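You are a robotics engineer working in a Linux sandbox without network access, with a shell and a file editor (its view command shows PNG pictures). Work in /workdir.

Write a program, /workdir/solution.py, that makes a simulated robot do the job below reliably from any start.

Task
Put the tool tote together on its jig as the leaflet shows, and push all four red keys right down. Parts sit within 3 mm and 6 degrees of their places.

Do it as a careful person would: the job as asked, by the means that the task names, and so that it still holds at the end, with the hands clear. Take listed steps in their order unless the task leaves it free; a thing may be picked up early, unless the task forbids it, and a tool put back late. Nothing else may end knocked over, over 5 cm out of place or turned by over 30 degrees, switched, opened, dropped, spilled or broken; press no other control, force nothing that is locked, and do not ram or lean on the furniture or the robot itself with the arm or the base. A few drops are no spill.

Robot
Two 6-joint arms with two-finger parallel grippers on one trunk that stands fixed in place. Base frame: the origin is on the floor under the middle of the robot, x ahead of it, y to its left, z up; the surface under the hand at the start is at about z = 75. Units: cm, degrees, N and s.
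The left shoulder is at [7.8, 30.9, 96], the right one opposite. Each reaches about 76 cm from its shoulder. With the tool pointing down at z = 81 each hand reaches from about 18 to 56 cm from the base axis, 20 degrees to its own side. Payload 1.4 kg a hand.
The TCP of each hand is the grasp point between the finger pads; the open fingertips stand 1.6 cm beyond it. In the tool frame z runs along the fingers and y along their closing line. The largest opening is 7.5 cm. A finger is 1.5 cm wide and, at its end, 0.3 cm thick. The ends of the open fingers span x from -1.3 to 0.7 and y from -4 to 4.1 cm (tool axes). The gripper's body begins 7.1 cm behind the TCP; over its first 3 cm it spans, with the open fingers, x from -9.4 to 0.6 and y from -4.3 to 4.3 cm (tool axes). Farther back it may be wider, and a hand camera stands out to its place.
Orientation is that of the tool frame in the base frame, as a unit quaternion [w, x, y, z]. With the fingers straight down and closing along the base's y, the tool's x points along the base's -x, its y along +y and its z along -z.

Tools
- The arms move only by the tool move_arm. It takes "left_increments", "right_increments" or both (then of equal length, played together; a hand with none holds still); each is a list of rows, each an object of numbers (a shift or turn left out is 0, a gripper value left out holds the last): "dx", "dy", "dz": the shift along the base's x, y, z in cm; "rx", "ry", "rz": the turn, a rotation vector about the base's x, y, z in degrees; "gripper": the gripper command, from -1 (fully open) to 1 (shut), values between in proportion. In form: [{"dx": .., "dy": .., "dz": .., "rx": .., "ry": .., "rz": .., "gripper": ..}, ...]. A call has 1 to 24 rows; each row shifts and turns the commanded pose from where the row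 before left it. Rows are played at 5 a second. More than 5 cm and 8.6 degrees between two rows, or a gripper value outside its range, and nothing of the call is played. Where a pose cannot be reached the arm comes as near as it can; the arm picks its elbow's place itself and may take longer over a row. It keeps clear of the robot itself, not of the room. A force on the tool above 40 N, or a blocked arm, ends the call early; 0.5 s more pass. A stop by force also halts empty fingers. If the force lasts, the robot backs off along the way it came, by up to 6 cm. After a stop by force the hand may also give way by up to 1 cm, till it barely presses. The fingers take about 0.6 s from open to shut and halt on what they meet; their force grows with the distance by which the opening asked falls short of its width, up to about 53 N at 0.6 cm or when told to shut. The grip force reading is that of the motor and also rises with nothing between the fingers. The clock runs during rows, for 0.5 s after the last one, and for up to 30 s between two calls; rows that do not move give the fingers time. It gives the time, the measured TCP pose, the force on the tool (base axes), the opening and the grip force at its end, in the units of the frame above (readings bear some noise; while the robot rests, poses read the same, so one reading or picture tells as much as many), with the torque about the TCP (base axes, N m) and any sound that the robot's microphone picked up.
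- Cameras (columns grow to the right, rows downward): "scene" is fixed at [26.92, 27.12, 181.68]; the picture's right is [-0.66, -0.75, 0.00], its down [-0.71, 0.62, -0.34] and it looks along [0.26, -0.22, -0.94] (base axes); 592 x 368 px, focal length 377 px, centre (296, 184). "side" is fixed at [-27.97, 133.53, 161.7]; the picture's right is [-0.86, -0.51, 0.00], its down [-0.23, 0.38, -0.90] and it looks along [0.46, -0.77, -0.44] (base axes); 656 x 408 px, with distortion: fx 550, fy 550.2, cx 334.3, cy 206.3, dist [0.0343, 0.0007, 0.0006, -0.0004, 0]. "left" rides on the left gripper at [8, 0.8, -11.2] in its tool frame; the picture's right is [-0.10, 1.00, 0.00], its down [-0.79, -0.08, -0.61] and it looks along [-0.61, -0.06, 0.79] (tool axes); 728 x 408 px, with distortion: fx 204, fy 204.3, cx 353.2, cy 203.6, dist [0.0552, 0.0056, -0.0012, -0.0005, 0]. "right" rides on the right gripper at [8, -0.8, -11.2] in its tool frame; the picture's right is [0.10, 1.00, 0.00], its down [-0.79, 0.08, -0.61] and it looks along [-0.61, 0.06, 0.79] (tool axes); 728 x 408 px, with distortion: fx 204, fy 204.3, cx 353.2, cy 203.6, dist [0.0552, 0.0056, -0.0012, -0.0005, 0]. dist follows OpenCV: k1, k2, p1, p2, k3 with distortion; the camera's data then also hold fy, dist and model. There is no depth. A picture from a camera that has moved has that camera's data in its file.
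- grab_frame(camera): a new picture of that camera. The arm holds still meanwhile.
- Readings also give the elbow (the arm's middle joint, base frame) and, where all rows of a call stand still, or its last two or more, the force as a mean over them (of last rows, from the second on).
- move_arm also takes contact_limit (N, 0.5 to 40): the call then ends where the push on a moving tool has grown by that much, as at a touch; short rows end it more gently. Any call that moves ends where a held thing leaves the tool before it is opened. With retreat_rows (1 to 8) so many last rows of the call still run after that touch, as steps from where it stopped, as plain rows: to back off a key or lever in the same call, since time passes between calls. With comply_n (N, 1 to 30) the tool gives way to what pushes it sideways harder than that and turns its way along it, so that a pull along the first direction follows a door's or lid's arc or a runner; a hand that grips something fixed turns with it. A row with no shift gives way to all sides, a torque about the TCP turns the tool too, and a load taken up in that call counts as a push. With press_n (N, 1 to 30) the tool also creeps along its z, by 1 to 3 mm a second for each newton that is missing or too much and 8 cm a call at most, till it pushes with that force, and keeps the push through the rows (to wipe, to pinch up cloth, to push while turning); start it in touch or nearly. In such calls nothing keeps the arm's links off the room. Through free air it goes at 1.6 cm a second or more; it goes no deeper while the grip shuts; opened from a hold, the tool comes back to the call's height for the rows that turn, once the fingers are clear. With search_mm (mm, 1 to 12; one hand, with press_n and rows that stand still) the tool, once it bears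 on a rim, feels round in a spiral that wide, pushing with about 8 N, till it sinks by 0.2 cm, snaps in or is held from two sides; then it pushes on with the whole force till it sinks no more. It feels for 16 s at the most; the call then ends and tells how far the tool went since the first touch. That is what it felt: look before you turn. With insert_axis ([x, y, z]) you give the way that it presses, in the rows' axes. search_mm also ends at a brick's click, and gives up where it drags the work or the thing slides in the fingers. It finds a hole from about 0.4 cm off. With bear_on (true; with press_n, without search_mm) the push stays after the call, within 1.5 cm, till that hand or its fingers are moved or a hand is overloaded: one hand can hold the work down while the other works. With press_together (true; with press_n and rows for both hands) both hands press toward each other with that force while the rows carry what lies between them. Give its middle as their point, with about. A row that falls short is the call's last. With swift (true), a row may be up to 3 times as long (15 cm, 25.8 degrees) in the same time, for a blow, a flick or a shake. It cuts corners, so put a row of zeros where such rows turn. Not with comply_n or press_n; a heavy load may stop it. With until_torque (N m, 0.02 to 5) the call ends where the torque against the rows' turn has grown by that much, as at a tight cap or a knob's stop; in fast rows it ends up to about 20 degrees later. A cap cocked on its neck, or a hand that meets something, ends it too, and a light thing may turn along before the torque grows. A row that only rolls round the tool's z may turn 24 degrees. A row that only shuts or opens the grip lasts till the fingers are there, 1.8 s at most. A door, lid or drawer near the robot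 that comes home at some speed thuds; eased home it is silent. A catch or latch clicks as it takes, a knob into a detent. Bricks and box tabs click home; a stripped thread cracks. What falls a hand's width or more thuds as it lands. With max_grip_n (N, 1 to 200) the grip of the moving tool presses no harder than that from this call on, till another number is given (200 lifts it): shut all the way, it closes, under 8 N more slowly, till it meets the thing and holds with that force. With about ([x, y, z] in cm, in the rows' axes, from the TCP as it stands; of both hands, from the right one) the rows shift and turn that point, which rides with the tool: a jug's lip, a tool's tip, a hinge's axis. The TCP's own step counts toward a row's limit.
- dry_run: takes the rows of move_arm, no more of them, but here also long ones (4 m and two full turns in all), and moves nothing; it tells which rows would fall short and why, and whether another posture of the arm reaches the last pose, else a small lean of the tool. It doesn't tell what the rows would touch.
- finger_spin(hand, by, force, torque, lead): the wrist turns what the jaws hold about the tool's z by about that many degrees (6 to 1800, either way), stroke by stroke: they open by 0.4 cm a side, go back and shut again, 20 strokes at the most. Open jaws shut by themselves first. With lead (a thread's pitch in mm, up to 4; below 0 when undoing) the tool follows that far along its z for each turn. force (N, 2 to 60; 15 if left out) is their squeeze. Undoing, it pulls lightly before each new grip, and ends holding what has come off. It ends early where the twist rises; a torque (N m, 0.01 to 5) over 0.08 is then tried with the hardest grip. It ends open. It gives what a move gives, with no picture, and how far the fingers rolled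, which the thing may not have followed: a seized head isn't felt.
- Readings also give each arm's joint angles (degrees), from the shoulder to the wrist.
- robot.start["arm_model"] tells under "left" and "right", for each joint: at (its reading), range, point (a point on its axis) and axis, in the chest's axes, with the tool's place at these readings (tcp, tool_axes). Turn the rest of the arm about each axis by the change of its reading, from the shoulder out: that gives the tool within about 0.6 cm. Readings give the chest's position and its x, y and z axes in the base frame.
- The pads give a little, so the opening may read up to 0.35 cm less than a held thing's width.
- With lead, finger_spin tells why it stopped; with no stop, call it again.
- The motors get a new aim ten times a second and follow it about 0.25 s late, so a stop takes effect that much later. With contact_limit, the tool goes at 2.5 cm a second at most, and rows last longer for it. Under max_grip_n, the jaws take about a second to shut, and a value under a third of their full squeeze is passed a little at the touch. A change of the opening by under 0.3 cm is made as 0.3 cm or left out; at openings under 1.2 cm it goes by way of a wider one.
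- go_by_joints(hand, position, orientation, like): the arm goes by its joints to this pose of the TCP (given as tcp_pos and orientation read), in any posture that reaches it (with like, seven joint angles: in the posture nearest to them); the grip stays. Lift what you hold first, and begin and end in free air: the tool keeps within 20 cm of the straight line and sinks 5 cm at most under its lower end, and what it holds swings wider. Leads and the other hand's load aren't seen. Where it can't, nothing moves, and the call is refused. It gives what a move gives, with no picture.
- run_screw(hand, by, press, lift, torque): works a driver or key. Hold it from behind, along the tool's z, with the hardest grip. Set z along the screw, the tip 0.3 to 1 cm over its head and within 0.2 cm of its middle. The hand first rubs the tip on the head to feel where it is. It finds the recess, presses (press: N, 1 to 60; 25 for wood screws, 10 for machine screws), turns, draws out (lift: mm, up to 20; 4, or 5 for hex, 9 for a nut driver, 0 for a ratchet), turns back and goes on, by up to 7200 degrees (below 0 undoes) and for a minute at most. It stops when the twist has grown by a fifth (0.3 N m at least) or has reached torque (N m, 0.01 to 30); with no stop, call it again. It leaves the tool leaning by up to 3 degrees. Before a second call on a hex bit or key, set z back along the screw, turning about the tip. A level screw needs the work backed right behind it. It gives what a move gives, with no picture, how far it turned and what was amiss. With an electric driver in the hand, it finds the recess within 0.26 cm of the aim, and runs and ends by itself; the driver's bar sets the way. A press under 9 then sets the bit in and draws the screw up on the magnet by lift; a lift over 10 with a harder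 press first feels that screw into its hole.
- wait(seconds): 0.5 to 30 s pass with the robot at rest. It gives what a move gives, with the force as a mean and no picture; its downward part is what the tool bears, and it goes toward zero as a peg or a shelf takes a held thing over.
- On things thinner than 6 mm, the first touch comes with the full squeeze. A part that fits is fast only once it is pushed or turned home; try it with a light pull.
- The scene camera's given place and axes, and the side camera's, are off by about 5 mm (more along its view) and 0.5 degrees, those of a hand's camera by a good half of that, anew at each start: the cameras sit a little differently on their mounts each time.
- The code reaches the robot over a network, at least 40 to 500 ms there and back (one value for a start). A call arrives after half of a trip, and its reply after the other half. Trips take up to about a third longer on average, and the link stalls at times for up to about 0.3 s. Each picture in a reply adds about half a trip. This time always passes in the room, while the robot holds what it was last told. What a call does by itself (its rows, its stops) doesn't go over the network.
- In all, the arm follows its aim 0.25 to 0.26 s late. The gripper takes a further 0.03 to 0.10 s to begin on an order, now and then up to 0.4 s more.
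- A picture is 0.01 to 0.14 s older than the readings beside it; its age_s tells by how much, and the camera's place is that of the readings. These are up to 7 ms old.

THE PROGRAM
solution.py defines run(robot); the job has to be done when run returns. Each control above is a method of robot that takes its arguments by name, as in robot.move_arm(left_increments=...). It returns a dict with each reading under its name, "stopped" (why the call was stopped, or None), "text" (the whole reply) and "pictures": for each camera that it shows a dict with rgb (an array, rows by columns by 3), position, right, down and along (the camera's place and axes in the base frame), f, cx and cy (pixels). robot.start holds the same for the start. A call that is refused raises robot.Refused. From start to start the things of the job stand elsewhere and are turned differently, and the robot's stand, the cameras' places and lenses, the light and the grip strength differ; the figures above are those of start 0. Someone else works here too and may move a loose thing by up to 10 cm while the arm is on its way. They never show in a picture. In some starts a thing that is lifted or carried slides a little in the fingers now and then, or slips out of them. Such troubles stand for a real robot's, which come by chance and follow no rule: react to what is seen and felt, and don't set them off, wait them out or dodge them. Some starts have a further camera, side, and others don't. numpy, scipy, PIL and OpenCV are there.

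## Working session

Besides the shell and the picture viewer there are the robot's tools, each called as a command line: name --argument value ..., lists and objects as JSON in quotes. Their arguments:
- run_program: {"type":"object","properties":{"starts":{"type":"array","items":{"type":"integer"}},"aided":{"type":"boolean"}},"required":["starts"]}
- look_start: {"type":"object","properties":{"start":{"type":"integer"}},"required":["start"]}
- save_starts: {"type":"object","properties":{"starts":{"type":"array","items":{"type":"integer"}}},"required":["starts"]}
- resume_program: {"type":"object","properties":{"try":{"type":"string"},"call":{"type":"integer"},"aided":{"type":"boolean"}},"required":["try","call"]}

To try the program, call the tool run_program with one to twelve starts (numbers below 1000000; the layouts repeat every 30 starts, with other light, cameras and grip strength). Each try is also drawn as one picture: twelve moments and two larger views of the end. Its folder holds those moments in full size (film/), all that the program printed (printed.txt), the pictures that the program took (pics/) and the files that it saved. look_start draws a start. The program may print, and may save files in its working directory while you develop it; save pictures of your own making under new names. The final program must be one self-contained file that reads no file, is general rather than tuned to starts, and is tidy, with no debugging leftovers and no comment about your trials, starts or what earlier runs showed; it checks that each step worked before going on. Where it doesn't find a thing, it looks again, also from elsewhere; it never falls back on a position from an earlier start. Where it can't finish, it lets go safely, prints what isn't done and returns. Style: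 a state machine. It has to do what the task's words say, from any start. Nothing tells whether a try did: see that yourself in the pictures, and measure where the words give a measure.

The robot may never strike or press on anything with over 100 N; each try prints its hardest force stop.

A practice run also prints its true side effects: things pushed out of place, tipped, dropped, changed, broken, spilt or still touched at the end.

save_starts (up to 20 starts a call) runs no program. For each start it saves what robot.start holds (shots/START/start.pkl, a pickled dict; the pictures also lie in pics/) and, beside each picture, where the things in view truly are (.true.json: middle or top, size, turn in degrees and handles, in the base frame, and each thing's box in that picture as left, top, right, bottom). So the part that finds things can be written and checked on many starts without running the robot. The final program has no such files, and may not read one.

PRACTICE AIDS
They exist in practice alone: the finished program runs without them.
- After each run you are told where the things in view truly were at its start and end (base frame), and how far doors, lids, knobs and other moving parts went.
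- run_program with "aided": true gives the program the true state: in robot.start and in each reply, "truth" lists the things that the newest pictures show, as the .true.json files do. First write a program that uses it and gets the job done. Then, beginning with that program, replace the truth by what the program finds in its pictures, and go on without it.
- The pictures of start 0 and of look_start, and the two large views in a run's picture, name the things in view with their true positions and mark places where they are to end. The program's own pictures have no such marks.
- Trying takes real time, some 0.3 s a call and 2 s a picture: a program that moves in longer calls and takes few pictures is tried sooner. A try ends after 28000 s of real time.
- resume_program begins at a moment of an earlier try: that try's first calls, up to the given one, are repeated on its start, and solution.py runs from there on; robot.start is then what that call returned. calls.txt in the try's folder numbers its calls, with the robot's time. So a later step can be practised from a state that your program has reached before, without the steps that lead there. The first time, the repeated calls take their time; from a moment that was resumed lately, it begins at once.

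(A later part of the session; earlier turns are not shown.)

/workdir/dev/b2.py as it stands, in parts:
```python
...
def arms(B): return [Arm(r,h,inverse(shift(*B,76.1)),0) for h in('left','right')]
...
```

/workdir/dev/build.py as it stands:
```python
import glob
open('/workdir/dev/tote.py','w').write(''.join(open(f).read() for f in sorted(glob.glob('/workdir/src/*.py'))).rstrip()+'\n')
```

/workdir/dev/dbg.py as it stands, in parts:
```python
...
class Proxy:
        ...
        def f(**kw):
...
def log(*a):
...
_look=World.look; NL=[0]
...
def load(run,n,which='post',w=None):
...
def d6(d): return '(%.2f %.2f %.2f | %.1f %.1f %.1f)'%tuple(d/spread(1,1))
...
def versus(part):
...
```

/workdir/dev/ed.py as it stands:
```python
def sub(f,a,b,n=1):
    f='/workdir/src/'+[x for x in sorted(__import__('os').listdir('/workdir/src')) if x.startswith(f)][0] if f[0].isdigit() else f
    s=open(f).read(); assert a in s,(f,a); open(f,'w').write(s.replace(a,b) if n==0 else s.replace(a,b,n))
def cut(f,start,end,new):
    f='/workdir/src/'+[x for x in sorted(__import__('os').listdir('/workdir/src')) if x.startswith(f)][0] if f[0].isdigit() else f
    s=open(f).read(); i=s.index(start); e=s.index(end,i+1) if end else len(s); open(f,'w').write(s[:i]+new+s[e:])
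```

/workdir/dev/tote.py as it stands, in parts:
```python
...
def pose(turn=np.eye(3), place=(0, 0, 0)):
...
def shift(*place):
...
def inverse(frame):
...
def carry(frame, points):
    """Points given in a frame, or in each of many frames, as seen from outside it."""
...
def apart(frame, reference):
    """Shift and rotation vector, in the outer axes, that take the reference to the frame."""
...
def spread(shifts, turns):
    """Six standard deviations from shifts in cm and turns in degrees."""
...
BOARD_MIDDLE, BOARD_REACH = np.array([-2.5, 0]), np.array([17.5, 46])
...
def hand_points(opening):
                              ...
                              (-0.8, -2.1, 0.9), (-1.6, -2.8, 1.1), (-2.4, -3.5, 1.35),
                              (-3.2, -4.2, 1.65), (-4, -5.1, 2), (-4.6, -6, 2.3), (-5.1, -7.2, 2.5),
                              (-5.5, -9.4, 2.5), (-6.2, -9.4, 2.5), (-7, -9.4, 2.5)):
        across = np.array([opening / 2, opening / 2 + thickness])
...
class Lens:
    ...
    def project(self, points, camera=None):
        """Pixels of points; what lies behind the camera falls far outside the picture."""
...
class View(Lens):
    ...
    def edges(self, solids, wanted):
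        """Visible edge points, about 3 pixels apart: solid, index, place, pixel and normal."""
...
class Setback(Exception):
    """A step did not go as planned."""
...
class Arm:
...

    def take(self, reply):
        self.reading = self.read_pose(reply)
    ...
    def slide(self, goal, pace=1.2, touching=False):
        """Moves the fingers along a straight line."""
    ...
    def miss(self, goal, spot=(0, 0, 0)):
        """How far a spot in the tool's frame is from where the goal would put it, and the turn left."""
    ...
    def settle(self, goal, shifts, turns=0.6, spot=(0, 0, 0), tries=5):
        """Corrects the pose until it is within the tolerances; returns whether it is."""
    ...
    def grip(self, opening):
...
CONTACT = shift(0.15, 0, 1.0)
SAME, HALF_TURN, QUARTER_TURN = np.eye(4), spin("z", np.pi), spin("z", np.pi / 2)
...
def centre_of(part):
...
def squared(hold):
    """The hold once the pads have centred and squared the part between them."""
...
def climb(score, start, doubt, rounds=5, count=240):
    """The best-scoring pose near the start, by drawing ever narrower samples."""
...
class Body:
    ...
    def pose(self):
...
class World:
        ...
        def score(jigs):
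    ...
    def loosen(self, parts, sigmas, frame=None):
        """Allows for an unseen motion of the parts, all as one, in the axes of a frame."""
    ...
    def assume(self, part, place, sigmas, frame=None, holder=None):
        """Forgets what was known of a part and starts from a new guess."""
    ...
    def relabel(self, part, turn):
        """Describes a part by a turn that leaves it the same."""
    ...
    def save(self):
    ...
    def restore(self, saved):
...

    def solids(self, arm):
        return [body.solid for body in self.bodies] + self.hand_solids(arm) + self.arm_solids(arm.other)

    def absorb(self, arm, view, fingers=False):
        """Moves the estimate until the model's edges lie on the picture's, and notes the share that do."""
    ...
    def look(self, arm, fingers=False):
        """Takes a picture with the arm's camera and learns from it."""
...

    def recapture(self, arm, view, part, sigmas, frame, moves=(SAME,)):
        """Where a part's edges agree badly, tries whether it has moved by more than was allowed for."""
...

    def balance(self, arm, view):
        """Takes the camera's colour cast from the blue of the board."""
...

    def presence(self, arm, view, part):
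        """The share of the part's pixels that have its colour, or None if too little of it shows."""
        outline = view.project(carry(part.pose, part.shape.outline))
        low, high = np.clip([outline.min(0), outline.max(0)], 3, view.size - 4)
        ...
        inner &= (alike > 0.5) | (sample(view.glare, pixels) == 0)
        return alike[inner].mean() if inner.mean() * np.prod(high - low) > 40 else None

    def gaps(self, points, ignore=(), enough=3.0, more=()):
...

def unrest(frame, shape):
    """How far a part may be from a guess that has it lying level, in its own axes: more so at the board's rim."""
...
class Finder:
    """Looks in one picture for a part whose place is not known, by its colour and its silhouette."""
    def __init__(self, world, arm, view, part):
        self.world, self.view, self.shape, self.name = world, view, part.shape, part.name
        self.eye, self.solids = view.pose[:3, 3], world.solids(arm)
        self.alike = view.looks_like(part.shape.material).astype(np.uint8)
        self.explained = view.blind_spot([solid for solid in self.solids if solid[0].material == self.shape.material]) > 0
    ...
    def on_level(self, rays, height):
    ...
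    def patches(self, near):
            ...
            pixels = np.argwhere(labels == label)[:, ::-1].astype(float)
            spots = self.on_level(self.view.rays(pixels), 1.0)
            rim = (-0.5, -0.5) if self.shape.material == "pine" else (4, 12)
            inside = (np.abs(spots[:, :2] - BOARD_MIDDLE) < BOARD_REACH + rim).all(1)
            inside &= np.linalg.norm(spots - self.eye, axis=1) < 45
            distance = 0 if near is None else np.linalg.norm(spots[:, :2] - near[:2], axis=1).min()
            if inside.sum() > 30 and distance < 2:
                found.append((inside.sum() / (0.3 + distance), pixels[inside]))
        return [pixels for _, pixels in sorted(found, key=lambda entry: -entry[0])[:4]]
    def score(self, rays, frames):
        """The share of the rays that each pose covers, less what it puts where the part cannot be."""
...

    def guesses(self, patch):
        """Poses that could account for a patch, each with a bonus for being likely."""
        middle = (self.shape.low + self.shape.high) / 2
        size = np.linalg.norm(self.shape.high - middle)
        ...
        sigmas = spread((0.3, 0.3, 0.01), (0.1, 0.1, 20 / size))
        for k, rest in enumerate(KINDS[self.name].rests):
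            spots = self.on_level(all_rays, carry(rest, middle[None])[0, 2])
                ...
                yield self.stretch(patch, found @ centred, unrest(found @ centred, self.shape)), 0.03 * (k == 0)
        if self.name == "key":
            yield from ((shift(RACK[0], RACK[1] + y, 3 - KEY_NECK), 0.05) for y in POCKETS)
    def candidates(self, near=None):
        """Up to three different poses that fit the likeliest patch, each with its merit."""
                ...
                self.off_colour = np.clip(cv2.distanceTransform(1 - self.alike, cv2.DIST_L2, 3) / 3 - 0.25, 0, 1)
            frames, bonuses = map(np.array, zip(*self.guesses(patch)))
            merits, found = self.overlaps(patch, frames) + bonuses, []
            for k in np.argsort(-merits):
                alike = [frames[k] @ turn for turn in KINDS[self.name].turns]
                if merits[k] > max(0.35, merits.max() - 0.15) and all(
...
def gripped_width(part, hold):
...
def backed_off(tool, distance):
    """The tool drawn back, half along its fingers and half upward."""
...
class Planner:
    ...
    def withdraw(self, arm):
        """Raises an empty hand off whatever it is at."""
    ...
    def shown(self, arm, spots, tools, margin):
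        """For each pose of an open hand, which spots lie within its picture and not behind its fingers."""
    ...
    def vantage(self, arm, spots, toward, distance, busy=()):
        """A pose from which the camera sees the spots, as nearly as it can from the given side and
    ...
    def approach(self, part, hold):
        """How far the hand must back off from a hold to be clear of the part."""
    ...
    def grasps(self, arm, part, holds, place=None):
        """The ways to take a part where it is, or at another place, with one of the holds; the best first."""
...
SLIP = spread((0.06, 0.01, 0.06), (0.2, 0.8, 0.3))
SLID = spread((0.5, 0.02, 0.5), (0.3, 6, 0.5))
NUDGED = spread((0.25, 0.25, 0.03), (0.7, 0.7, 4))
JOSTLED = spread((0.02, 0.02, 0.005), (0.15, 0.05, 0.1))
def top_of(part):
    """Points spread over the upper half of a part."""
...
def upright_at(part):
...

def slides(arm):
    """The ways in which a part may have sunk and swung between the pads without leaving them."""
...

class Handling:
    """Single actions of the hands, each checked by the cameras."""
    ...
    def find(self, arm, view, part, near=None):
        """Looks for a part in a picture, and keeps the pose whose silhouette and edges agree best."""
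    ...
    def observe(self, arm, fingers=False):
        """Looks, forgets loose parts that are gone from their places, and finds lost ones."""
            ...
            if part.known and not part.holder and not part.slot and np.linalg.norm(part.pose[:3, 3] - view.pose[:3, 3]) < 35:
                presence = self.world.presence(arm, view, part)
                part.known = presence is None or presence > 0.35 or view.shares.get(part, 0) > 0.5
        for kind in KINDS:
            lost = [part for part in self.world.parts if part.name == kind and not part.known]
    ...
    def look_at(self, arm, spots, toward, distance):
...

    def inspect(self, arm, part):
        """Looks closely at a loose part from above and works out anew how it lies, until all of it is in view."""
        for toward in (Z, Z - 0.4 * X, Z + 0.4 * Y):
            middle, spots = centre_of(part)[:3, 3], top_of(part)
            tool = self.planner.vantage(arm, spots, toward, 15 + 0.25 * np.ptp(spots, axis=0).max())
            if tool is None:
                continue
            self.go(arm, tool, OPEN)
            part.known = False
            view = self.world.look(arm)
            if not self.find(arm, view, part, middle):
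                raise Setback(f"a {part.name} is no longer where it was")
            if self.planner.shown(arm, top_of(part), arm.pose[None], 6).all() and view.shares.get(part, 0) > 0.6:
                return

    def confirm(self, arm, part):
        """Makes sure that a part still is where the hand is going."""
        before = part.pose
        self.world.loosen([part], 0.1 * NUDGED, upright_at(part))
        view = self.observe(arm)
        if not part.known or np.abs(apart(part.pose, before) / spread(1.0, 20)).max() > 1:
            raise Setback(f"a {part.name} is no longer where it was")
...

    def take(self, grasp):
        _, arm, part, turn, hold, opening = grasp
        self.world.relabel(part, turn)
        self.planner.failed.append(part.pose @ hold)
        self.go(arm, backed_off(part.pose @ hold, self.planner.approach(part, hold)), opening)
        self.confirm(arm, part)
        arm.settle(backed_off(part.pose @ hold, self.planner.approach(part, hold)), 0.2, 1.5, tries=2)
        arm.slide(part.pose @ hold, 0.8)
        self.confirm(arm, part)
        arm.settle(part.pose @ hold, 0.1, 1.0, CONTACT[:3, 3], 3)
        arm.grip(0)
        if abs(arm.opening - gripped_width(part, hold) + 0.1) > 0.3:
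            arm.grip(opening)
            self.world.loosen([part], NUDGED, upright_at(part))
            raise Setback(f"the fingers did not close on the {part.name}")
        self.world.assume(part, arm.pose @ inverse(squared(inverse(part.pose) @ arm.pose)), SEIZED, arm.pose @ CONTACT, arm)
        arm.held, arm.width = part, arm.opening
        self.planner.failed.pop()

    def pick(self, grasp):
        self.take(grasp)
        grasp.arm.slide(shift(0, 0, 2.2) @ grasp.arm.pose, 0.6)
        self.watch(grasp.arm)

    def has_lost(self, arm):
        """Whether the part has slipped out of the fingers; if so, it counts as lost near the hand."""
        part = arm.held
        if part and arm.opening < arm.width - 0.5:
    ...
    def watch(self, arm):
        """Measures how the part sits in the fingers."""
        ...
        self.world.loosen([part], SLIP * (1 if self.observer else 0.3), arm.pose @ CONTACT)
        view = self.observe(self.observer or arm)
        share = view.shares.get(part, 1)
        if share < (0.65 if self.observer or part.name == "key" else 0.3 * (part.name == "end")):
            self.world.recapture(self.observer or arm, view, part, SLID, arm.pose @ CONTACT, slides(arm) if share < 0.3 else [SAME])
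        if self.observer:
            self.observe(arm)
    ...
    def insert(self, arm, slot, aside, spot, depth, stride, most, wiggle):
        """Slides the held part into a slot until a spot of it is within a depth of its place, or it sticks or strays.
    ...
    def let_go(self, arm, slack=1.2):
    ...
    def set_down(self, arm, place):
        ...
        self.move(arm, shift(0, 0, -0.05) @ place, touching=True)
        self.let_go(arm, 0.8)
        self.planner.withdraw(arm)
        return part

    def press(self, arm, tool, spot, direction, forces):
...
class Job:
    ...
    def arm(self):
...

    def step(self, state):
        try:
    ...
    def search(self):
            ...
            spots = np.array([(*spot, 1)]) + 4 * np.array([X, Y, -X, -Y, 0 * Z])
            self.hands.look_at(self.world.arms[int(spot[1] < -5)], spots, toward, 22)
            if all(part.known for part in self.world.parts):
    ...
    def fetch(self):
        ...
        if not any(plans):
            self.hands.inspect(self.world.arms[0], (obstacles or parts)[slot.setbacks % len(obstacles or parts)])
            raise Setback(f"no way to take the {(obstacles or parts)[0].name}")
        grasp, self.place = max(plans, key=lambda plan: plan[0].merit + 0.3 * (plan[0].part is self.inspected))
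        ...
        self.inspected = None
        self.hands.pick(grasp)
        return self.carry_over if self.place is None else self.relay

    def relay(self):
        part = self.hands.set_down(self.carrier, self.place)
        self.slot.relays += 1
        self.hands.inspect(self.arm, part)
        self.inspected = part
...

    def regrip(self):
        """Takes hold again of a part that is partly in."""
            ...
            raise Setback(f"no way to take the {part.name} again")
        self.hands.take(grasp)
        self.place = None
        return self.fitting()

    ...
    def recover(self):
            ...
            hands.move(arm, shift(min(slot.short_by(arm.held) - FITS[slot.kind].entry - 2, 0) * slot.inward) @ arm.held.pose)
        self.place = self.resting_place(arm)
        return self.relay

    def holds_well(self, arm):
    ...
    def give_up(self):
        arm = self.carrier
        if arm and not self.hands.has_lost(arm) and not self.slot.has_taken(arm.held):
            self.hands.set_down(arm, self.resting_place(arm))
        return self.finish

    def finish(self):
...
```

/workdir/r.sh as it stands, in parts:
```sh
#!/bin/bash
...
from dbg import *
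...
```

```bash
cd /workdir && cp -r src src_bak7 && python - <<'E'
import sys,re; sys.path.insert(0,'dev')
from ed import *
sub('55','''        self.world, self.view, self.shape, self.name = world, view, part.shape, part.name
        self.eye, self.solids = view.pose[:3, 3], world.solids(arm)
''','''        self.world, self.view, self.part, self.shape = world, view, part, part.shape
        self.eye, self.solids = view.pose[:3, 3], world.solids(arm, part)
''')
sub('55','''            spots = self.on_level(self.view.rays(pixels), 1.0)
            rim = (-0.5, -0.5) if self.shape.material == "pine" else (4, 12)
            inside = (np.abs(spots[:, :2] - BOARD_MIDDLE) < BOARD_REACH + rim).all(1)
            inside &= np.linalg.norm(spots - self.eye, axis=1) < 45
            distance = 0 if near is None else np.linalg.norm(spots[:, :2] - near[:2], axis=1).min()
            if inside.sum() > 30 and distance < 2:
''','''            rays = self.view.rays(pixels)
            spots = self.on_level(rays, 1.0)
            rim = (-0.5, -0.5) if self.shape.material == "pine" else (4, 12)
            inside = (np.abs(spots[:, :2] - BOARD_MIDDLE) < BOARD_REACH + rim).all(1)
            inside &= np.linalg.norm(spots - self.eye, axis=1) < 45
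            distances = np.zeros(1) if near is None else np.linalg.norm(np.cross(near - self.eye, rays), axis=1)
            if self.part.holder:
                inside = distances < np.linalg.norm(self.shape.high - self.shape.low) / 2 + 5
            distance = distances.min()
            if inside.sum() > 30 and distance < 2:
''')
sub('55','''    def guesses(self, patch):
        """Poses that could account for a patch, each with a bonus for being likely."""
''','''    def slides(self, patch):
        """Poses that could account for a patch if the part has sunk and swung between the pads."""
        pads, rays = self.part.holder.pose @ CONTACT, self.view.rays(patch[::len(patch) // 160 + 1])
        downhill, held = pads[:3, 1] * pads[2, 1] - Z, inverse(pads) @ self.part.pose
        for fall in np.array([0, 0.15, 0.3]) * min(np.linalg.norm(self.shape.high - self.shape.low), 18):
            yield climb(lambda trials: self.score(rays, trials @ held), shift(fall * downhill) @ pads,
                        np.diag(spread((0.8, 0.02, 0.8), (0.5, 15, 0.5)) ** 2), 4, 120) @ held, 0

    def guesses(self, patch):
        """Poses that could account for a patch, each with a bonus for being likely."""
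''')
sub('55','KINDS[self.name].rests','KINDS[self.part.name].rests'); sub('55','if self.name == "key"','if self.part.name == "key"'); sub('55','KINDS[self.name].turns','KINDS[self.part.name].turns')
sub('55','zip(*self.guesses(patch))','zip(*(self.slides if self.part.holder else self.guesses)(patch))')
sub('50','''    def solids(self, arm):
        return [body.solid for body in self.bodies] + self''','''    def solids(self, arm, without=None):
        return [body.solid for body in self.bodies if body is not without] + self''')
cut('70','def slides(arm):','class Handling','')
sub('70','''            self.world.recapture(self.observer or arm, view, part, SLID, arm.pose @ CONTACT, slides(arm) if share < 0.3 else [SAME])
''','''            found = Finder(self.world, eye, view, part).candidates(centre_of(part)[:3, 3]) if share < 0.4 else []
            self.world.recapture(eye, view, part, SLID, arm.pose @ CONTACT, [place for place, _ in found])
''')
sub('70','''        view = self.observe(self.observer or arm)
''','''        eye = self.observer or arm
        view = self.observe(eye)
''')
cut('50','    def recapture(','    def balance','''    def recapture(self, arm, view, part, sigmas, frame, guesses):
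        """Where a part's edges agree badly, tries whether it has moved by more than was allowed for."""
        before, shares = self.save(), view.shares
        pixels, outcomes = view.project(carry(part.pose, part.shape.outline)), [(max(shares[part] + 0.17, 0.45), before, shares)]
        for guess in (part.pose, *guesses):
            part.local = part.local @ inverse(part.pose) @ guess
            self.loosen([part], sigmas, frame)
            self.absorb(arm, view)
            if np.linalg.norm(view.project(carry(part.pose, part.shape.outline)) - pixels, axis=1).max() > 1.5:
                outcomes.append((view.shares.get(part, 0), self.save(), view.shares))
            self.restore(before)
        _, best, view.shares = max(outcomes, key=lambda outcome: outcome[0])
        self.restore(best)
        view.pose = arm.camera
        return best is not before

''')
E
./r.sh - -; cat > dev/sl2.py <<'E'
"""sl2.py run n...: replay a held part's recapture"""
import sys; sys.path.insert(0,'/workdir/dev')
import dbg
from dbg import *
Bs={5:(46.5,-2),19:(51.5,-2),10:(51.5,-2),6:(51.5,-12),2:(51.5,-2)}
for a in sys.argv[1:]:
    run,ns=a.split(':')
    for n in ns.split(','):
        w,eye,v,d=load('runs/'+run,n,'pre'); arm=[x for x in w.arms if x.held][0]; p=arm.held
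        for q in w.parts: q.shape={'divider':divider_shape}.get(q.name,lambda:q.shape)()
        v=dbg._look(w,eye); t=time.time(); s0=v.shares.get(p,-1); c0=centre_of(p)
        found=Finder(w,eye,v,p).candidates(centre_of(p)[:3,3])
        print(run,n,p.name,'share %.2f'%s0,'fit %.2f'%v.fit,[(d6(apart(f@inverse(p.pose)@c0,c0)),round(m,2)) for f,m in found])
        if s0>=0: r=w.recapture(eye,v,p,SLID,arm.pose@CONTACT,[f for f,_ in found])
        dbg.P=type('P',(),dict(truth=d['truth'],B=np.r_[Bs[int(run.split('start')[1])],76.1],n=0))
        print('    ->',r,'%.2f'%v.shares.get(p,-1),d6(apart(centre_of(p),c0)),versus(p),'%.1fs'%(time.time()-t))
E
python dev/sl2.py 037_start19:67,73,112,113,127,141,153 035_start19:376,399,431; grep -n "look right\|look left" runs/030_start5/log.txt | awk -F'[][]' '$2>=100 && $2<125' | cut -c1-120
```

```text
037_start19 67 key share 0.10 fit 0.64 [('(0.55 -0.54 -1.61 | -2.2 -2.2 -0.2)', np.float64(0.61))]
    -> False 0.10 (0.00 0.00 0.00 | 0.0 0.0 0.0) true(-7.2 20.2 2.7 y67 t90) est-true(-0.15 -0.35 -0.10) 0.8s
037_start19 73 key share 0.09 fit 0.52 [('(0.01 1.05 0.23 | -39.3 -0.0 -0.3)', np.float64(0.57))]
    -> False 0.09 (0.00 0.00 0.00 | 0.0 0.0 0.0) true(-17.0 12.7 2.4 y-51 t90) est-true(0.38 0.21 -0.10) 0.6s
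037_start19 112 end share 0.10 fit 0.77 [('(0.38 -0.15 -4.79 | 0.1 5.3 0.3)', np.float64(0.92))]
    -> True 0.55 (0.38 -0.19 -4.82 | -0.1 8.2 0.1) true(2.2 16.1 7.7 y91 t4) est-true(0.11 0.05 -0.04) 1.0s
037_start19 113 end share 0.44 fit 0.83 [('(-1.71 -0.25 -5.63 | 0.4 39.1 -2.3)', np.float64(0.79)), ('(-0.07 -0.16 -3.25 | -1.7 20.6 -1.3)', np.float64(0.78))]
    -> False 0.44 (0.00 0.00 0.00 | 0.0 0.0 0.0) true(2.2 16.1 7.7 y91 t4) est-true(-0.31 0.15 4.71) 1.3s
037_start19 127 end share 0.12 fit 0.75 [('(0.46 -0.12 -4.83 | 0.5 5.3 -0.4)', np.float64(0.93))]
    -> True 0.55 (0.43 -0.14 -4.80 | 0.1 7.9 -0.2) true(2.3 15.9 7.6 y91 t3) est-true(0.03 -0.01 -0.06) 1.0s
037_start19 141 end share 0.09 fit 0.59 [('(-0.04 -0.59 -4.78 | 0.6 6.4 -0.9)', np.float64(0.94))]
    -> True 0.67 (-0.06 -0.58 -4.66 | 0.4 6.9 -0.8) true(-5.7 35.4 11.9 y87 t10) est-true(-0.11 -0.10 0.00) 0.9s
037_start19 153 end share 0.29 fit 0.78 [('(-0.37 -0.11 -1.54 | -0.7 -1.4 -0.6)', np.float64(0.91)), ('(-1.09 -0.08 -1.26 | -0.4 5.0 -0.8)', np.float64(0.89)), ('(0.70 -0.11 -2.17 | -1.2 -23.8 -0.6)', np.float64(0.83))]
    -> True 0.69 (-0.59 0.06 -0.42 | 0.4 4.6 -0.1) true(-6.4 38.9 8.3 y90 t4) est-true(-0.25 0.06 0.07) 1.6s
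035_start19 376 side share 0.58 fit 0.70 [('(0.02 -0.00 -0.68 | 2.0 -0.5 0.2)', np.float64(0.47)), ('(0.03 0.35 -4.03 | -20.8 -0.2 -0.6)', np.float64(0.35))]
    -> False 0.58 (0.00 0.00 0.00 | 0.0 0.0 0.0) true(4.9 0.1 11.4 y-90 t1) est-true(-0.05 -0.00 0.15) 1.1s
035_start19 399 side share 0.65 fit 0.51 [('(0.02 -0.07 -0.12 | -0.3 -0.0 0.1)', np.float64(0.56)), ('(-0.01 -0.23 -0.88 | 6.9 -0.1 -0.2)', np.float64(0.5))]
    -> False 0.65 (0.00 0.00 0.00 | 0.0 0.0 0.0) true(4.9 0.0 6.3 y-90 t0) est-true(0.21 -0.09 0.27) 1.1s
035_start19 431 side share 0.07 fit 0.68 [('(0.07 -1.46 0.21 | -22.3 0.7 9.1)', np.float64(0.47)), ('(-0.56 -1.52 -1.25 | -19.5 0.9 8.3)', np.float64(0.46))]
    -> False 0.07 (0.00 0.00 0.00 | 0.0 0.0 0.0) true(-2.9 -3.0 14.4 y-77 t38) est-true(0.74 0.84 0.38) 0.8s
102:[100] look left fit 0.43 0.2s bottom:0.64 end:0.07 side:0.63 side:0.53
104:[101] look right fit 0.79 0.3s bottom:0.90 end:0.86 end:0.22 side:0.83 side:0.59
111:[107] look left fit 0.36 0.2s bottom:0.39 end:0.09 side:0.51 side:0.66
113:[108] look right fit 0.74 0.3s bottom:0.97 end:1.00 end:0.11 side:0.68 side:0.61
120:[114] look left fit 0.35 0.2s bottom:0.40 end:0.10 side:0.42 side:0.63
122:[115] look right fit 0.78 0.7s bottom:0.93 end:0.98 end:0.14 side:0.71 side:0.63
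129:[119] look left fit 0.30 0.1s bottom:0.47 end:0.03 side:0.36 side:0.86
131:[120] look right fit 0.78 0.5s bottom:0.96 end:1.00 end:0.14 side:0.74 side:0.57
```

```bash
cd /workdir && python dev/sl2.py 030_start5:100,107,114; python dev/ov.py 037_start19 64,-6.5,20.3,0.7,4 67,4 67r,4 73,4
```

```text
030_start5 100 end share 0.09 fit 0.44 [('(-0.84 0.09 -4.99 | 0.1 2.3 -0.1)', np.float64(0.95))]
    -> True 0.74 (-0.86 0.11 -4.91 | -0.0 3.0 0.3) true(0.7 -15.9 7.3 y-90 t1) est-true(-0.01 0.03 0.05) 0.9s
030_start5 107 end share 0.11 fit 0.37 [('(-0.64 0.17 -4.31 | 0.2 7.3 -0.5)', np.float64(0.94))]
    -> True 0.69 (-0.70 0.13 -4.17 | 0.0 8.1 -0.2) true(2.0 -15.8 7.3 y-90 t1) est-true(-0.01 0.10 0.08) 0.9s
030_start5 114 end share 0.10 fit 0.35 [('(-0.43 0.15 -4.35 | 0.1 8.4 0.1)', np.float64(0.93))]
    -> True 0.65 (-0.48 0.08 -4.18 | -0.2 9.2 0.2) true(2.7 -15.7 7.3 y-90 t1) est-true(0.04 0.02 0.09) 1.0s
```

View /workdir/v/a.png

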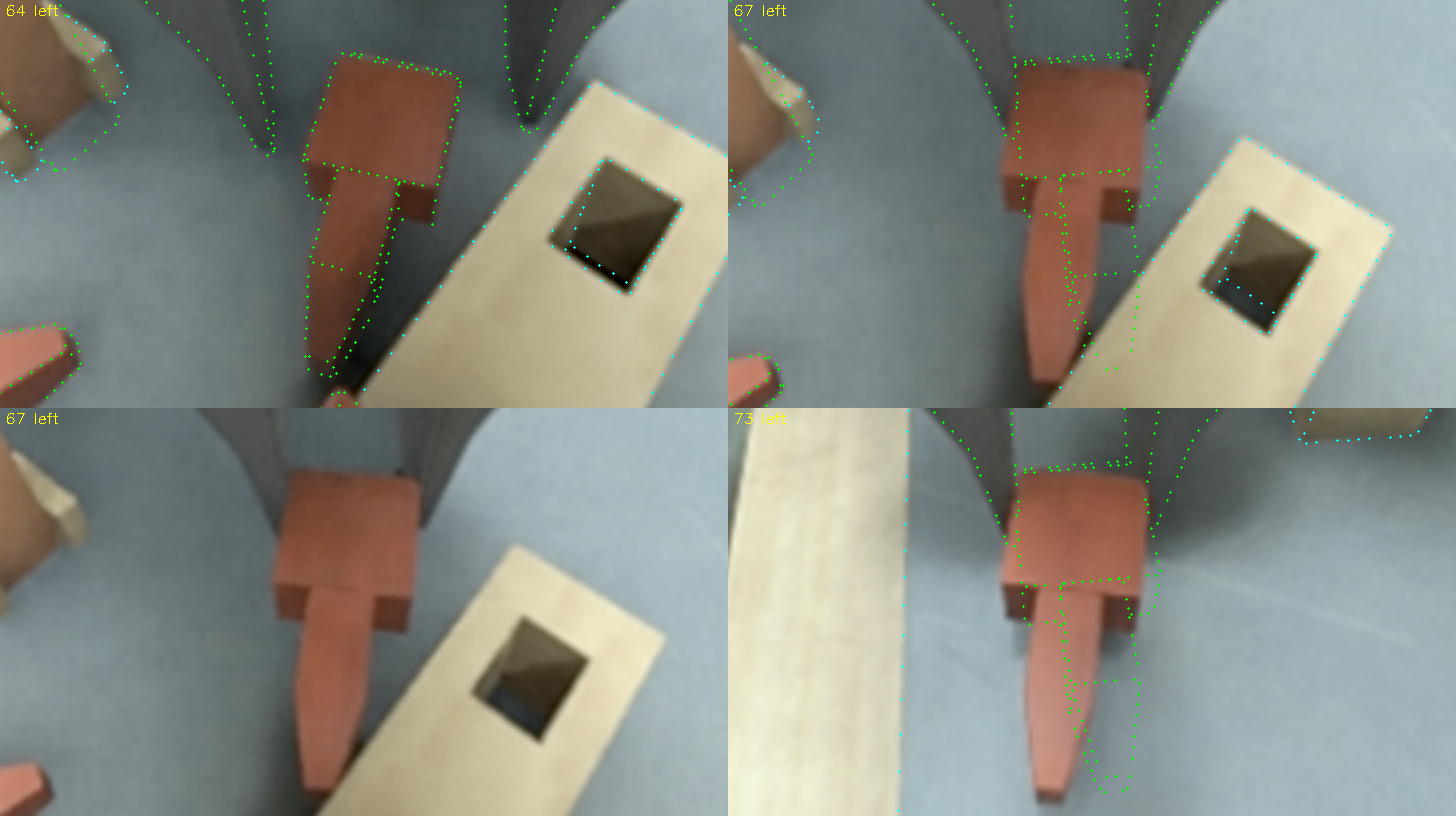

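```bash
cd /workdir && python - <<'E'
import sys,re; sys.path.insert(0,'dev')
from ed import *
sub('55','''def unrest(frame, shape):''','''def slid(part):
    """How far a part may have moved between the pads, in their axes; a small one can also sit askew."""
    return spread((0.5, 0.02, 0.5), (3, 6, 3) if part.name == "key" else (0.3, 6, 0.5))


def unrest(frame, shape):''')
sub('55','''np.diag(spread((0.8, 0.02, 0.8), (0.5, 15, 0.5)) ** 2), 4, 120)''','''np.diag((2 * slid(self.part)) ** 2), 4, 120)''')
sub('70','''SLID = spread((0.5, 0.02, 0.5), (0.3, 6, 0.5))
''','')
sub('70','part, SLID, arm.pose','part, slid(part), arm.pose')
sub('20','(-5.5, -9.4, 2.5), (-6.2, -9.4, 2.5), (-7, -9.4, 2.5)):','(-5.1, -9.7, 2.75), (-6.2, -9.7, 2.75), (-7, -9.7, 2.75)):')
sub('20','(-4.6, -6, 2.3), (-5.1, -7.2, 2.5),\n                              (-5.1,','(-4.6, -6, 2.3),\n                              (-5.1,')
cut('70','    def inspect(','    def confirm','''    def inspect(self, arm, part):
        """Looks closely at a loose part from above and works out anew how it lies, until all of it is in view."""
        face = part.pose[:3, 1] * (1, 1, 0) * (not KINDS[part.name].lifts)
        for aside in (0 * Z, -0.4 * X, 0.4 * Y):
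            middle, spots = centre_of(part)[:3, 3], top_of(part)
            toward = Z + aside + face * np.sign(face @ (arm.base[:3, 3] + 30 * arm.sign * Y - middle))
            tool = self.planner.vantage(arm, spots, toward, 15 + 0.25 * np.ptp(spots, axis=0).max())
            if tool is None:
                continue
            self.go(arm, tool, OPEN)
            part.known = False
            view = self.world.look(arm)
            if not self.find(arm, view, part, middle):
                part.known = True
                if self.world.is_gone(arm, view, part):
                    part.known = False
                    raise Setback(f"the {part.name} is no longer where it was")
            elif self.planner.shown(arm, top_of(part), arm.pose[None], 6).all() and view.shares.get(part, 0) > 0.6:
                return

''')
sub('70','raise Setback(f"a {part.name} is no longer','raise Setback(f"the {part.name} is no longer')
sub('70','''                presence = self.world.presence(arm, view, part)
                part.known = presence is None or presence > 0.35 or view.shares.get(part, 0) > 0.5
''','''                part.known = not self.world.is_gone(arm, view, part)
''')
sub('50','''    def presence(self, arm, view, part):
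        """The share of the part's pixels that have its colour, or None if too little of it shows."""
''','''    def is_gone(self, arm, view, part):
        """Whether a part's place shows in a picture, with neither its colour nor its edges."""
''')
sub('50','''        return alike[inner].mean() if inner.mean() * np.prod(high - low) > 40 else None
''','''        shows = view.fit >= POOR_FIT and inner.mean() * np.prod(high - low) > 40
        return shows and alike[inner].mean() < 0.35 and view.shares.get(part, 0) < 0.5
''')
cut('70','    def take(','    def pick','''    def take(self, grasp):
        _, arm, part, turn, hold, opening = grasp
        self.world.relabel(part, turn)
        self.planner.failed.append(part.pose @ hold)
        self.go(arm, backed_off(part.pose @ hold, self.planner.approach(part, hold)), opening)
        self.confirm(arm, part)
        arm.settle(backed_off(part.pose @ hold, self.planner.approach(part, hold)), 0.2, 1.5, tries=2)
        self.seize(arm, part, hold)
        self.planner.failed.pop()

    def seize(self, arm, part, hold):
        """Moves the open fingers straight to a hold and shuts them."""
        arm.slide(part.pose @ hold, 0.8)
        if np.linalg.norm(arm.miss(part.pose @ hold)[:3]) > 0.6:
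            raise Setback(f"something keeps the fingers from the {part.name}")
        self.confirm(arm, part)
        arm.settle(part.pose @ hold, 0.1, 1.0, CONTACT[:3, 3], 3)
        opening = arm.opening
        arm.grip(0)
        if abs(arm.opening - gripped_width(part, hold) + 0.1) > 0.3:
            arm.grip(opening)
            self.world.loosen([part], NUDGED, upright_at(part))
            raise Setback(f"the fingers did not close on the {part.name}")
        self.world.assume(part, arm.pose @ inverse(squared(inverse(part.pose) @ arm.pose)), SEIZED, arm.pose @ CONTACT, arm)
        arm.held, arm.width = part, arm.opening

''')
cut('70','    def pick(','    def has_lost','''    def lift(self, arm):
        arm.slide(shift(0, 0, 2.2) @ arm.pose, 0.6)
        self.watch(arm)

''')
sub('70','''        self.let_go(arm, 0.8)
        self.planner.withdraw(arm)
        return part
''','''        self.let_go(arm, 0.8)
        return part
''')
sub('80','''        self.hands.pick(grasp)
''','''        self.hands.take(grasp)
        self.hands.lift(grasp.arm)
''')
sub('80','''        part = self.hands.set_down(self.carrier, self.place)
        self.slot.relays += 1
''','''        arm = self.carrier
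        part = self.hands.set_down(arm, self.place)
        self.planner.withdraw(arm)
        self.slot.relays += 1
''')
sub('80','''    def regrip(self):''','''    def shift_hold(self):
        """Stands a panel on the board, and moves the loosened fingers along it to a proper hold."""
        arm = self.carrier
        part = self.hands.set_down(arm, self.place)
        grasp = next(iter(self.planner.grasps(arm, part, self.holds_for(self.slot))), None)
        if grasp is None:
            raise Setback(f"no way to take the {part.name} again")
        self.world.relabel(part, grasp.turn)
        self.hands.seize(arm, part, grasp.hold)
        self.hands.lift(arm)
        self.place = None
        return self.carry_over

    def regrip(self):''')
sub('80','''        self.place = self.resting_place(arm)
        return self.relay
''','''        self.place = self.resting_place(arm)
        return self.relay if KINDS[arm.held.name].lifts else self.shift_hold
''')
sub('80','''            self.hands.inspect(self.world.arms[0], (obstacles or parts)[slot.setbacks % len(obstacles or parts)])
''','''            part = (obstacles or parts)[slot.setbacks % len(obstacles or parts)]
            self.hands.inspect(self.nearest_arm(part.pose[:3, 3]), part)
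''')
sub('80','self.hands.look_at(self.world.arms[int(spot[1] < -5)], spots','self.hands.look_at(self.nearest_arm(spot), spots')
sub('80','''    def step(self, state):''','''    def nearest_arm(self, spot):
        return self.world.arms[int(spot[1] < -5)]

    def step(self, state):''')
sub('dev/sl2.py','SLID','slid(p)')
E
./r.sh - -; python dev/sl2.py 037_start19:67,73; grep -n "slide . *to" runs/035_start*/log.txt | grep -B0 "" | awk '{print}' >/dev/null; python - <<'E'
import glob,re,numpy as np
m=[]
for f in glob.glob('/workdir/runs/03[05]_start*/log.txt'):
    L=open(f).read().split('\n')
    for i,l in enumerate(L):
        if ' confirm ' in l and ' slide ' in L[i-2]+L[i-3][:0]:
            m.append((np.linalg.norm([float(x) for x in re.search(r'miss \((.*?)\|',L[i-2])[1].split()]),f[14:26],l[:20]))
m.sort(); print(len(m),np.percentile([x[0] for x in m],[50,90,97]),m[-6:])
E
```

```text
037_start19 67 key share 0.10 fit 0.64 [('(0.34 0.26 -0.52 | -3.5 -9.4 -11.8)', np.float64(0.94))]
    -> True 0.81 (0.23 0.37 0.01 | 0.4 -2.3 -12.5) true(-7.2 20.2 2.7 y67 t90) est-true(0.08 0.02 -0.09) 0.9s
037_start19 73 key share 0.09 fit 0.52 [('(-0.37 0.16 -0.48 | 2.9 3.5 -11.2)', np.float64(0.94))]
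    -> True 0.86 (-0.40 -0.12 0.03 | 1.3 1.5 -11.9) true(-17.0 12.7 2.4 y-51 t90) est-true(-0.02 0.09 -0.07) 0.7s
126 [0.14053458 0.23398696 0.28751416] [(np.float64(0.2643860813280457), '030_start13/', '[30]  confirm end (5'), (np.float64(0.2830194339616981), '030_start10/', '[30]  confirm end (5'), (np.float64(0.30099833886584826), '035_start21/', '[394]  confirm side '), (np.float64(0.37349698793966196), '030_start10/', '[885]  confirm key ('), (np.float64(0.45760244754590196), '030_start10/', '[677]  confirm handl'), (np.float64(0.685638388656878), '035_start19/', '[35]  confirm key (-')]
```

```bash
cd /workdir && ./r.sh 037_start19 106 "j.slot.label=='right end'"
```

```text
(no output)
```

resume_program --try "037_start19" --call 106 --aided true

```text
start 19: the program ran to its end; ended at 301 s after 68 calls; force stops 0; side effects: tote end1 is still touched; picture: runs/038_start19/film.png
truly, at the start (base frame, cm): tote end middle [56.5, -24.2, 83.4], turned -90.0 degrees; tote handle middle [49.5, 43.9, 76.9], turned 149.0 degrees; tote end middle [56.5, 20.2, 83.4], turned 90.0 degrees; tenon key middle [35.2, 31.6, 76.8], turned -62.0 degrees; tote side middle [51.5, -32.0, 78.6], turned 0.0 degrees; tenon key middle [48.1, 25.0, 76.8], turned -116.0 degrees; tote side middle [51.5, -38.0, 78.6], turned 180.0 degrees; tenon key middle [41.5, 22.1, 78.9], turned -90.0 degrees; tote divider middle [56.5, 27.0, 78.5], turned 0.0 degrees; tenon key middle [45.7, 17.1, 76.8], turned 96.0 degrees; tote divider middle [56.5, 32.5, 78.5], turned 0.0 degrees; tote bottom middle [51.5, -2.0, 78.7], turned -90.0 degrees; tool tote jig board middle [49.0, -2.0, 77.2], turned -90.0 degrees
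truly, at the end (base frame, cm): tote end middle [56.5, -24.2, 83.4], turned -90.0 degrees; tote handle middle [49.5, 43.9, 76.9], turned 149.0 degrees; tote end middle [51.5, 8.7, 83.4], turned 90.0 degrees; tenon key middle [35.2, 31.6, 76.8], turned -62.0 degrees; tote side middle [51.5, -32.0, 78.6], turned 0.0 degrees; tenon key middle [48.1, 25.0, 76.8], turned -116.0 degrees; tote side middle [51.5, -38.0, 78.6], turned 180.0 degrees; tenon key middle [41.5, 22.1, 78.9], turned -90.0 degrees; tote divider middle [56.5, 27.0, 78.5], turned 0.0 degrees; tenon key middle [34.7, 10.8, 76.8], turned -146.0 degrees; tote divider middle [56.5, 32.5, 78.5], turned 0.0 degrees; tote bottom middle [51.5, -2.1, 78.7], turned -90.0 degrees; tool tote jig board middle [49.0, -2.0, 77.2], turned -90.0 degrees; tool tote leaflet middle [81.6, 14.6, 88.3], turned -87.0 degrees
left end, recover: the end has slid in the fingers
```

```bash
cd /workdir && cut -c1-190 runs/038_start19/log.txt | grep -v "look " | head -64
```

```text
[106] == recover left end t=0
[111]  travel r (-5.11 1.17 27.82) miss (-0.05 -0.14 -0.09 | -0.2 0.1 0.2) room 33
[111]  observer (-11.08 -10.94 32.31)
[112]  recapture right end True 0.52 2
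[113] ## left end, recover: the end has slid in the fingers
[113] == recover left end t=215
[115]  recapture right end False 0.52 0
[116]  watch end at (1.79 5.27 0.44 | -1.3 3.7 1.0) inhand (0.00 0.00 0.00 | 0.0 0.0 0.0) true(2.2 16.1 7.7 y91 t4) est-true(0.09 0.01 0.02)
[117]  slide l  to (0.45 17.21 14.81) miss (-0.06 -0.21 -0.03 | -0.0 0.1 0.1) F [ 2. -2. -1.]
[117] == shift_hold left end t=220
[120]  travel r (-26.89 -46.65 26.84) miss (0.22 -0.20 0.14 | -0.3 -0.0 -0.4) room 6
[124]  travel l (-8.29 39.05 15.75) miss (0.03 -0.10 -0.01 | 0.3 0.1 0.0) room 45
[125]  watch end at (-6.11 28.37 1.51 | -0.4 0.1 0.1) inhand (0.00 0.00 0.00 | 0.0 0.0 0.0) true(-6.1 39.1 8.8 y90 t1) est-true(0.01 -0.01 0.01)
[126]  slide l  to (-8.29 39.05 14.84) miss (0.07 -0.02 0.09 | -0.1 -0.2 0.1) F [ 1.  1. -0.]
[127]  watch end at (-6.18 28.41 0.49 | 0.1 0.3 0.0) inhand (0.00 0.00 0.00 | 0.0 0.0 0.0) true(-6.3 39.0 7.4 y90 t1) est-true(0.18 0.07 0.39)
[128]  slide l T to (-8.29 39.05 14.19) miss (-0.27 -0.03 -0.52 | -0.3 0.9 -0.2) F [-2. -0.  4.]
[129]  grip l 2.16 -> 2.17
[130]  slide l  to (-6.94 39.09 10.40) miss (0.05 0.08 -0.06 | 0.1 0.2 -0.1) F [-0. -1. -0.]
[131]  confirm end (-5.75 39.11 0.48) true(-6.0 39.1 7.3 y90 t0) est-true(0.21 0.00 0.48)
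[132]  slide l  to (-7.05 39.09 10.38) miss (0.05 0.07 -0.02 | -0.3 0.0 -0.1) F [-4. -0. -0.]
[133]  grip l 0 -> 1.36
[134]  slide l  to (-7.06 39.08 12.58) miss (-0.02 -0.06 -0.03 | 0.0 -0.0 -0.1) F [-0. -1. -2.]
[135]  watch end at (-5.79 28.46 2.66 | -0.1 -0.1 0.8) inhand (0.00 0.00 0.00 | 0.0 0.0 0.0) true(-6.0 39.1 9.5 y90 t0) est-true(0.22 0.04 0.46)
[135] == carry_over left end t=246
[139]  travel l (-1.22 16.26 12.32) miss (-0.06 -0.04 -0.12 | -0.0 0.2 -0.1) room 58
[139] == fit_end left end t=253
[144]  travel r (1.14 -5.79 14.08) miss (0.17 -0.04 0.25 | -0.1 -0.1 -0.5) room 40
[144]  observer (-10.69 -9.98 21.04)
[146]  watch end at (-0.10 5.63 2.09 | 0.1 -0.1 -0.2) inhand (0.00 0.00 0.00 | 0.0 0.0 0.0) true(-0.1 16.3 9.3 y90 t0) est-true(-0.01 0.01 0.09)
[147]  slide l  to (-1.03 16.29 10.69) miss (-0.05 -0.03 -0.00 | 0.2 0.2 -0.1) F [ 5. -3.  1.]
[149]  watch end at (0.02 5.55 0.35 | -0.1 -0.2 0.1) inhand (0.00 0.00 0.00 | 0.0 0.0 0.0) true(0.0 16.2 7.6 y90 t0) est-true(-0.01 0.06 0.05)
[150]  slide l  to (-1.01 15.99 10.39) miss (-0.07 -0.03 0.04 | -0.2 0.0 -0.1) F [-2.  1. -2.]
[152]  watch end at (0.09 5.44 0.05 | 0.1 -0.0 0.2) inhand (0.00 0.00 0.00 | 0.0 0.0 0.0) true(0.1 16.1 7.3 y90 t0) est-true(-0.01 0.02 0.05)
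[153]  stroke f [-0. -0. -0.]  to (0.00 4.74 0.05 |  at (-0.10 4.75 0.10 | 0.1 -0.0 -0.2) F [-3.  2. -2.]
[154]  stroke f [-0. -0. -0.]  to (0.00 4.05 0.05 |  at (-0.13 4.46 0.06 | 0.9 -0.0 0.2) F [-2.  3. -0.]
[155]  stroke f [-0. -0. -0.]  to (0.00 4.05 0.05 |  at (-0.13 4.45 0.08 | 1.0 0.2 0.1) F [-1.  1. -1.]
[156]  stroke f [-0. -1. -0.] W to (0.00 4.05 0.05 |  at (0.03 3.50 0.03 | -0.9 -0.1 -0.4) F [-2. -0. -1.]
[158]  watch end at (0.04 3.57 0.02 | -0.8 -0.2 -0.4) inhand (0.00 0.00 0.00 | 0.0 0.0 0.0) true(0.1 14.3 7.3 y89 t1) est-true(-0.08 0.03 0.02)
[159]  stroke f [-0. -0. -0.]  to (0.00 2.91 0.05 |  at (-0.02 3.34 0.07 | 0.6 0.2 0.0) F [-3.  1. -0.]
[160]  stroke f [-0. -1. -0.] W to (0.00 2.64 0.05 |  at (-0.04 2.15 0.05 | -0.6 -0.2 -0.6) F [-2.  2. -2.]
[161]  stroke f [-0. -0. -0.]  to (0.00 1.85 0.05 |  at (-0.06 2.18 0.06 | 0.4 0.1 -0.2) F [-2.  1. -1.]
[162]  stroke f [-0. -1. -0.] W to (0.00 1.85 0.05 |  at (0.05 1.30 0.01 | -0.8 -0.2 -0.4) F [-2.  1. -2.]
[164]  watch end at (0.06 1.28 0.01 | -0.8 -0.2 -0.3) inhand (0.00 0.00 0.00 | 0.0 0.0 0.0) true(0.1 12.0 7.3 y90 t1) est-true(-0.01 0.04 0.00)
[165]  stroke f [-0. -0. -0.]  to (0.00 0.63 0.05 |  at (-0.03 1.13 0.07 | 0.8 0.0 0.3) F [-2.  2. -2.]
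[166]  stroke f [-0. -1. -0.] W to (0.00 0.43 0.05 |  at (-0.03 0.09 0.02 | -0.6 0.0 -0.4) F [-7.  4. -3.]
[167]  stroke f [-0. -0. -0.]  to (0.00 -0.10 0.05 | at (-0.06 0.06 0.05 | 0.2 0.0 -0.1) F [-1.  1. -1.]
[168]  stroke f [-0. -1. -0.] W to (0.00 -0.10 0.05 | at (-0.09 -0.12 0.01 | 0.0 -0.1 0.0) F [-2.  3. -1.]
[170]  watch end at (-0.00 0.01 0.02 | 0.0 -0.1 0.1) inhand (0.00 0.00 0.00 | 0.0 0.0 0.0) true(0.0 10.6 7.3 y90 t0) est-true(0.01 0.03 0.02)
[170] == release left end t=296
[171]  grip l 2.56 -> 2.58
[174] == check_fit left end t=300 (-0.00 0.05 0.00 | 0.4 -0.1 0.2) true(0.0 10.7 7.3 y90 t1) est-true(-0.01 -0.01 0.00)
[174] == next_slot left end t=300 (-0.00 0.05 0.00 | 0.4 -0.1 0.2) true(0.0 10.7 7.3 y90 t1) est-true(-0.01 -0.01 0.00)
[174] == fetch right end t=300
```

```bash
cd /workdir && ./r.sh - - && wc -l src/*.py && ls runs | tail -5
```

```text
   202 src/10_geometry.py
   122 src/20_shapes.py
   163 src/30_view.py
   253 src/40_arm.py
   169 src/45_leaflet.py
   279 src/50_world.py
   144 src/55_finder.py
   278 src/60_plan.py
   253 src/70_skills.py
   397 src/80_job.py
  2260 total
036_start28
036_start4
036_start9
037_start19
038_start19
```

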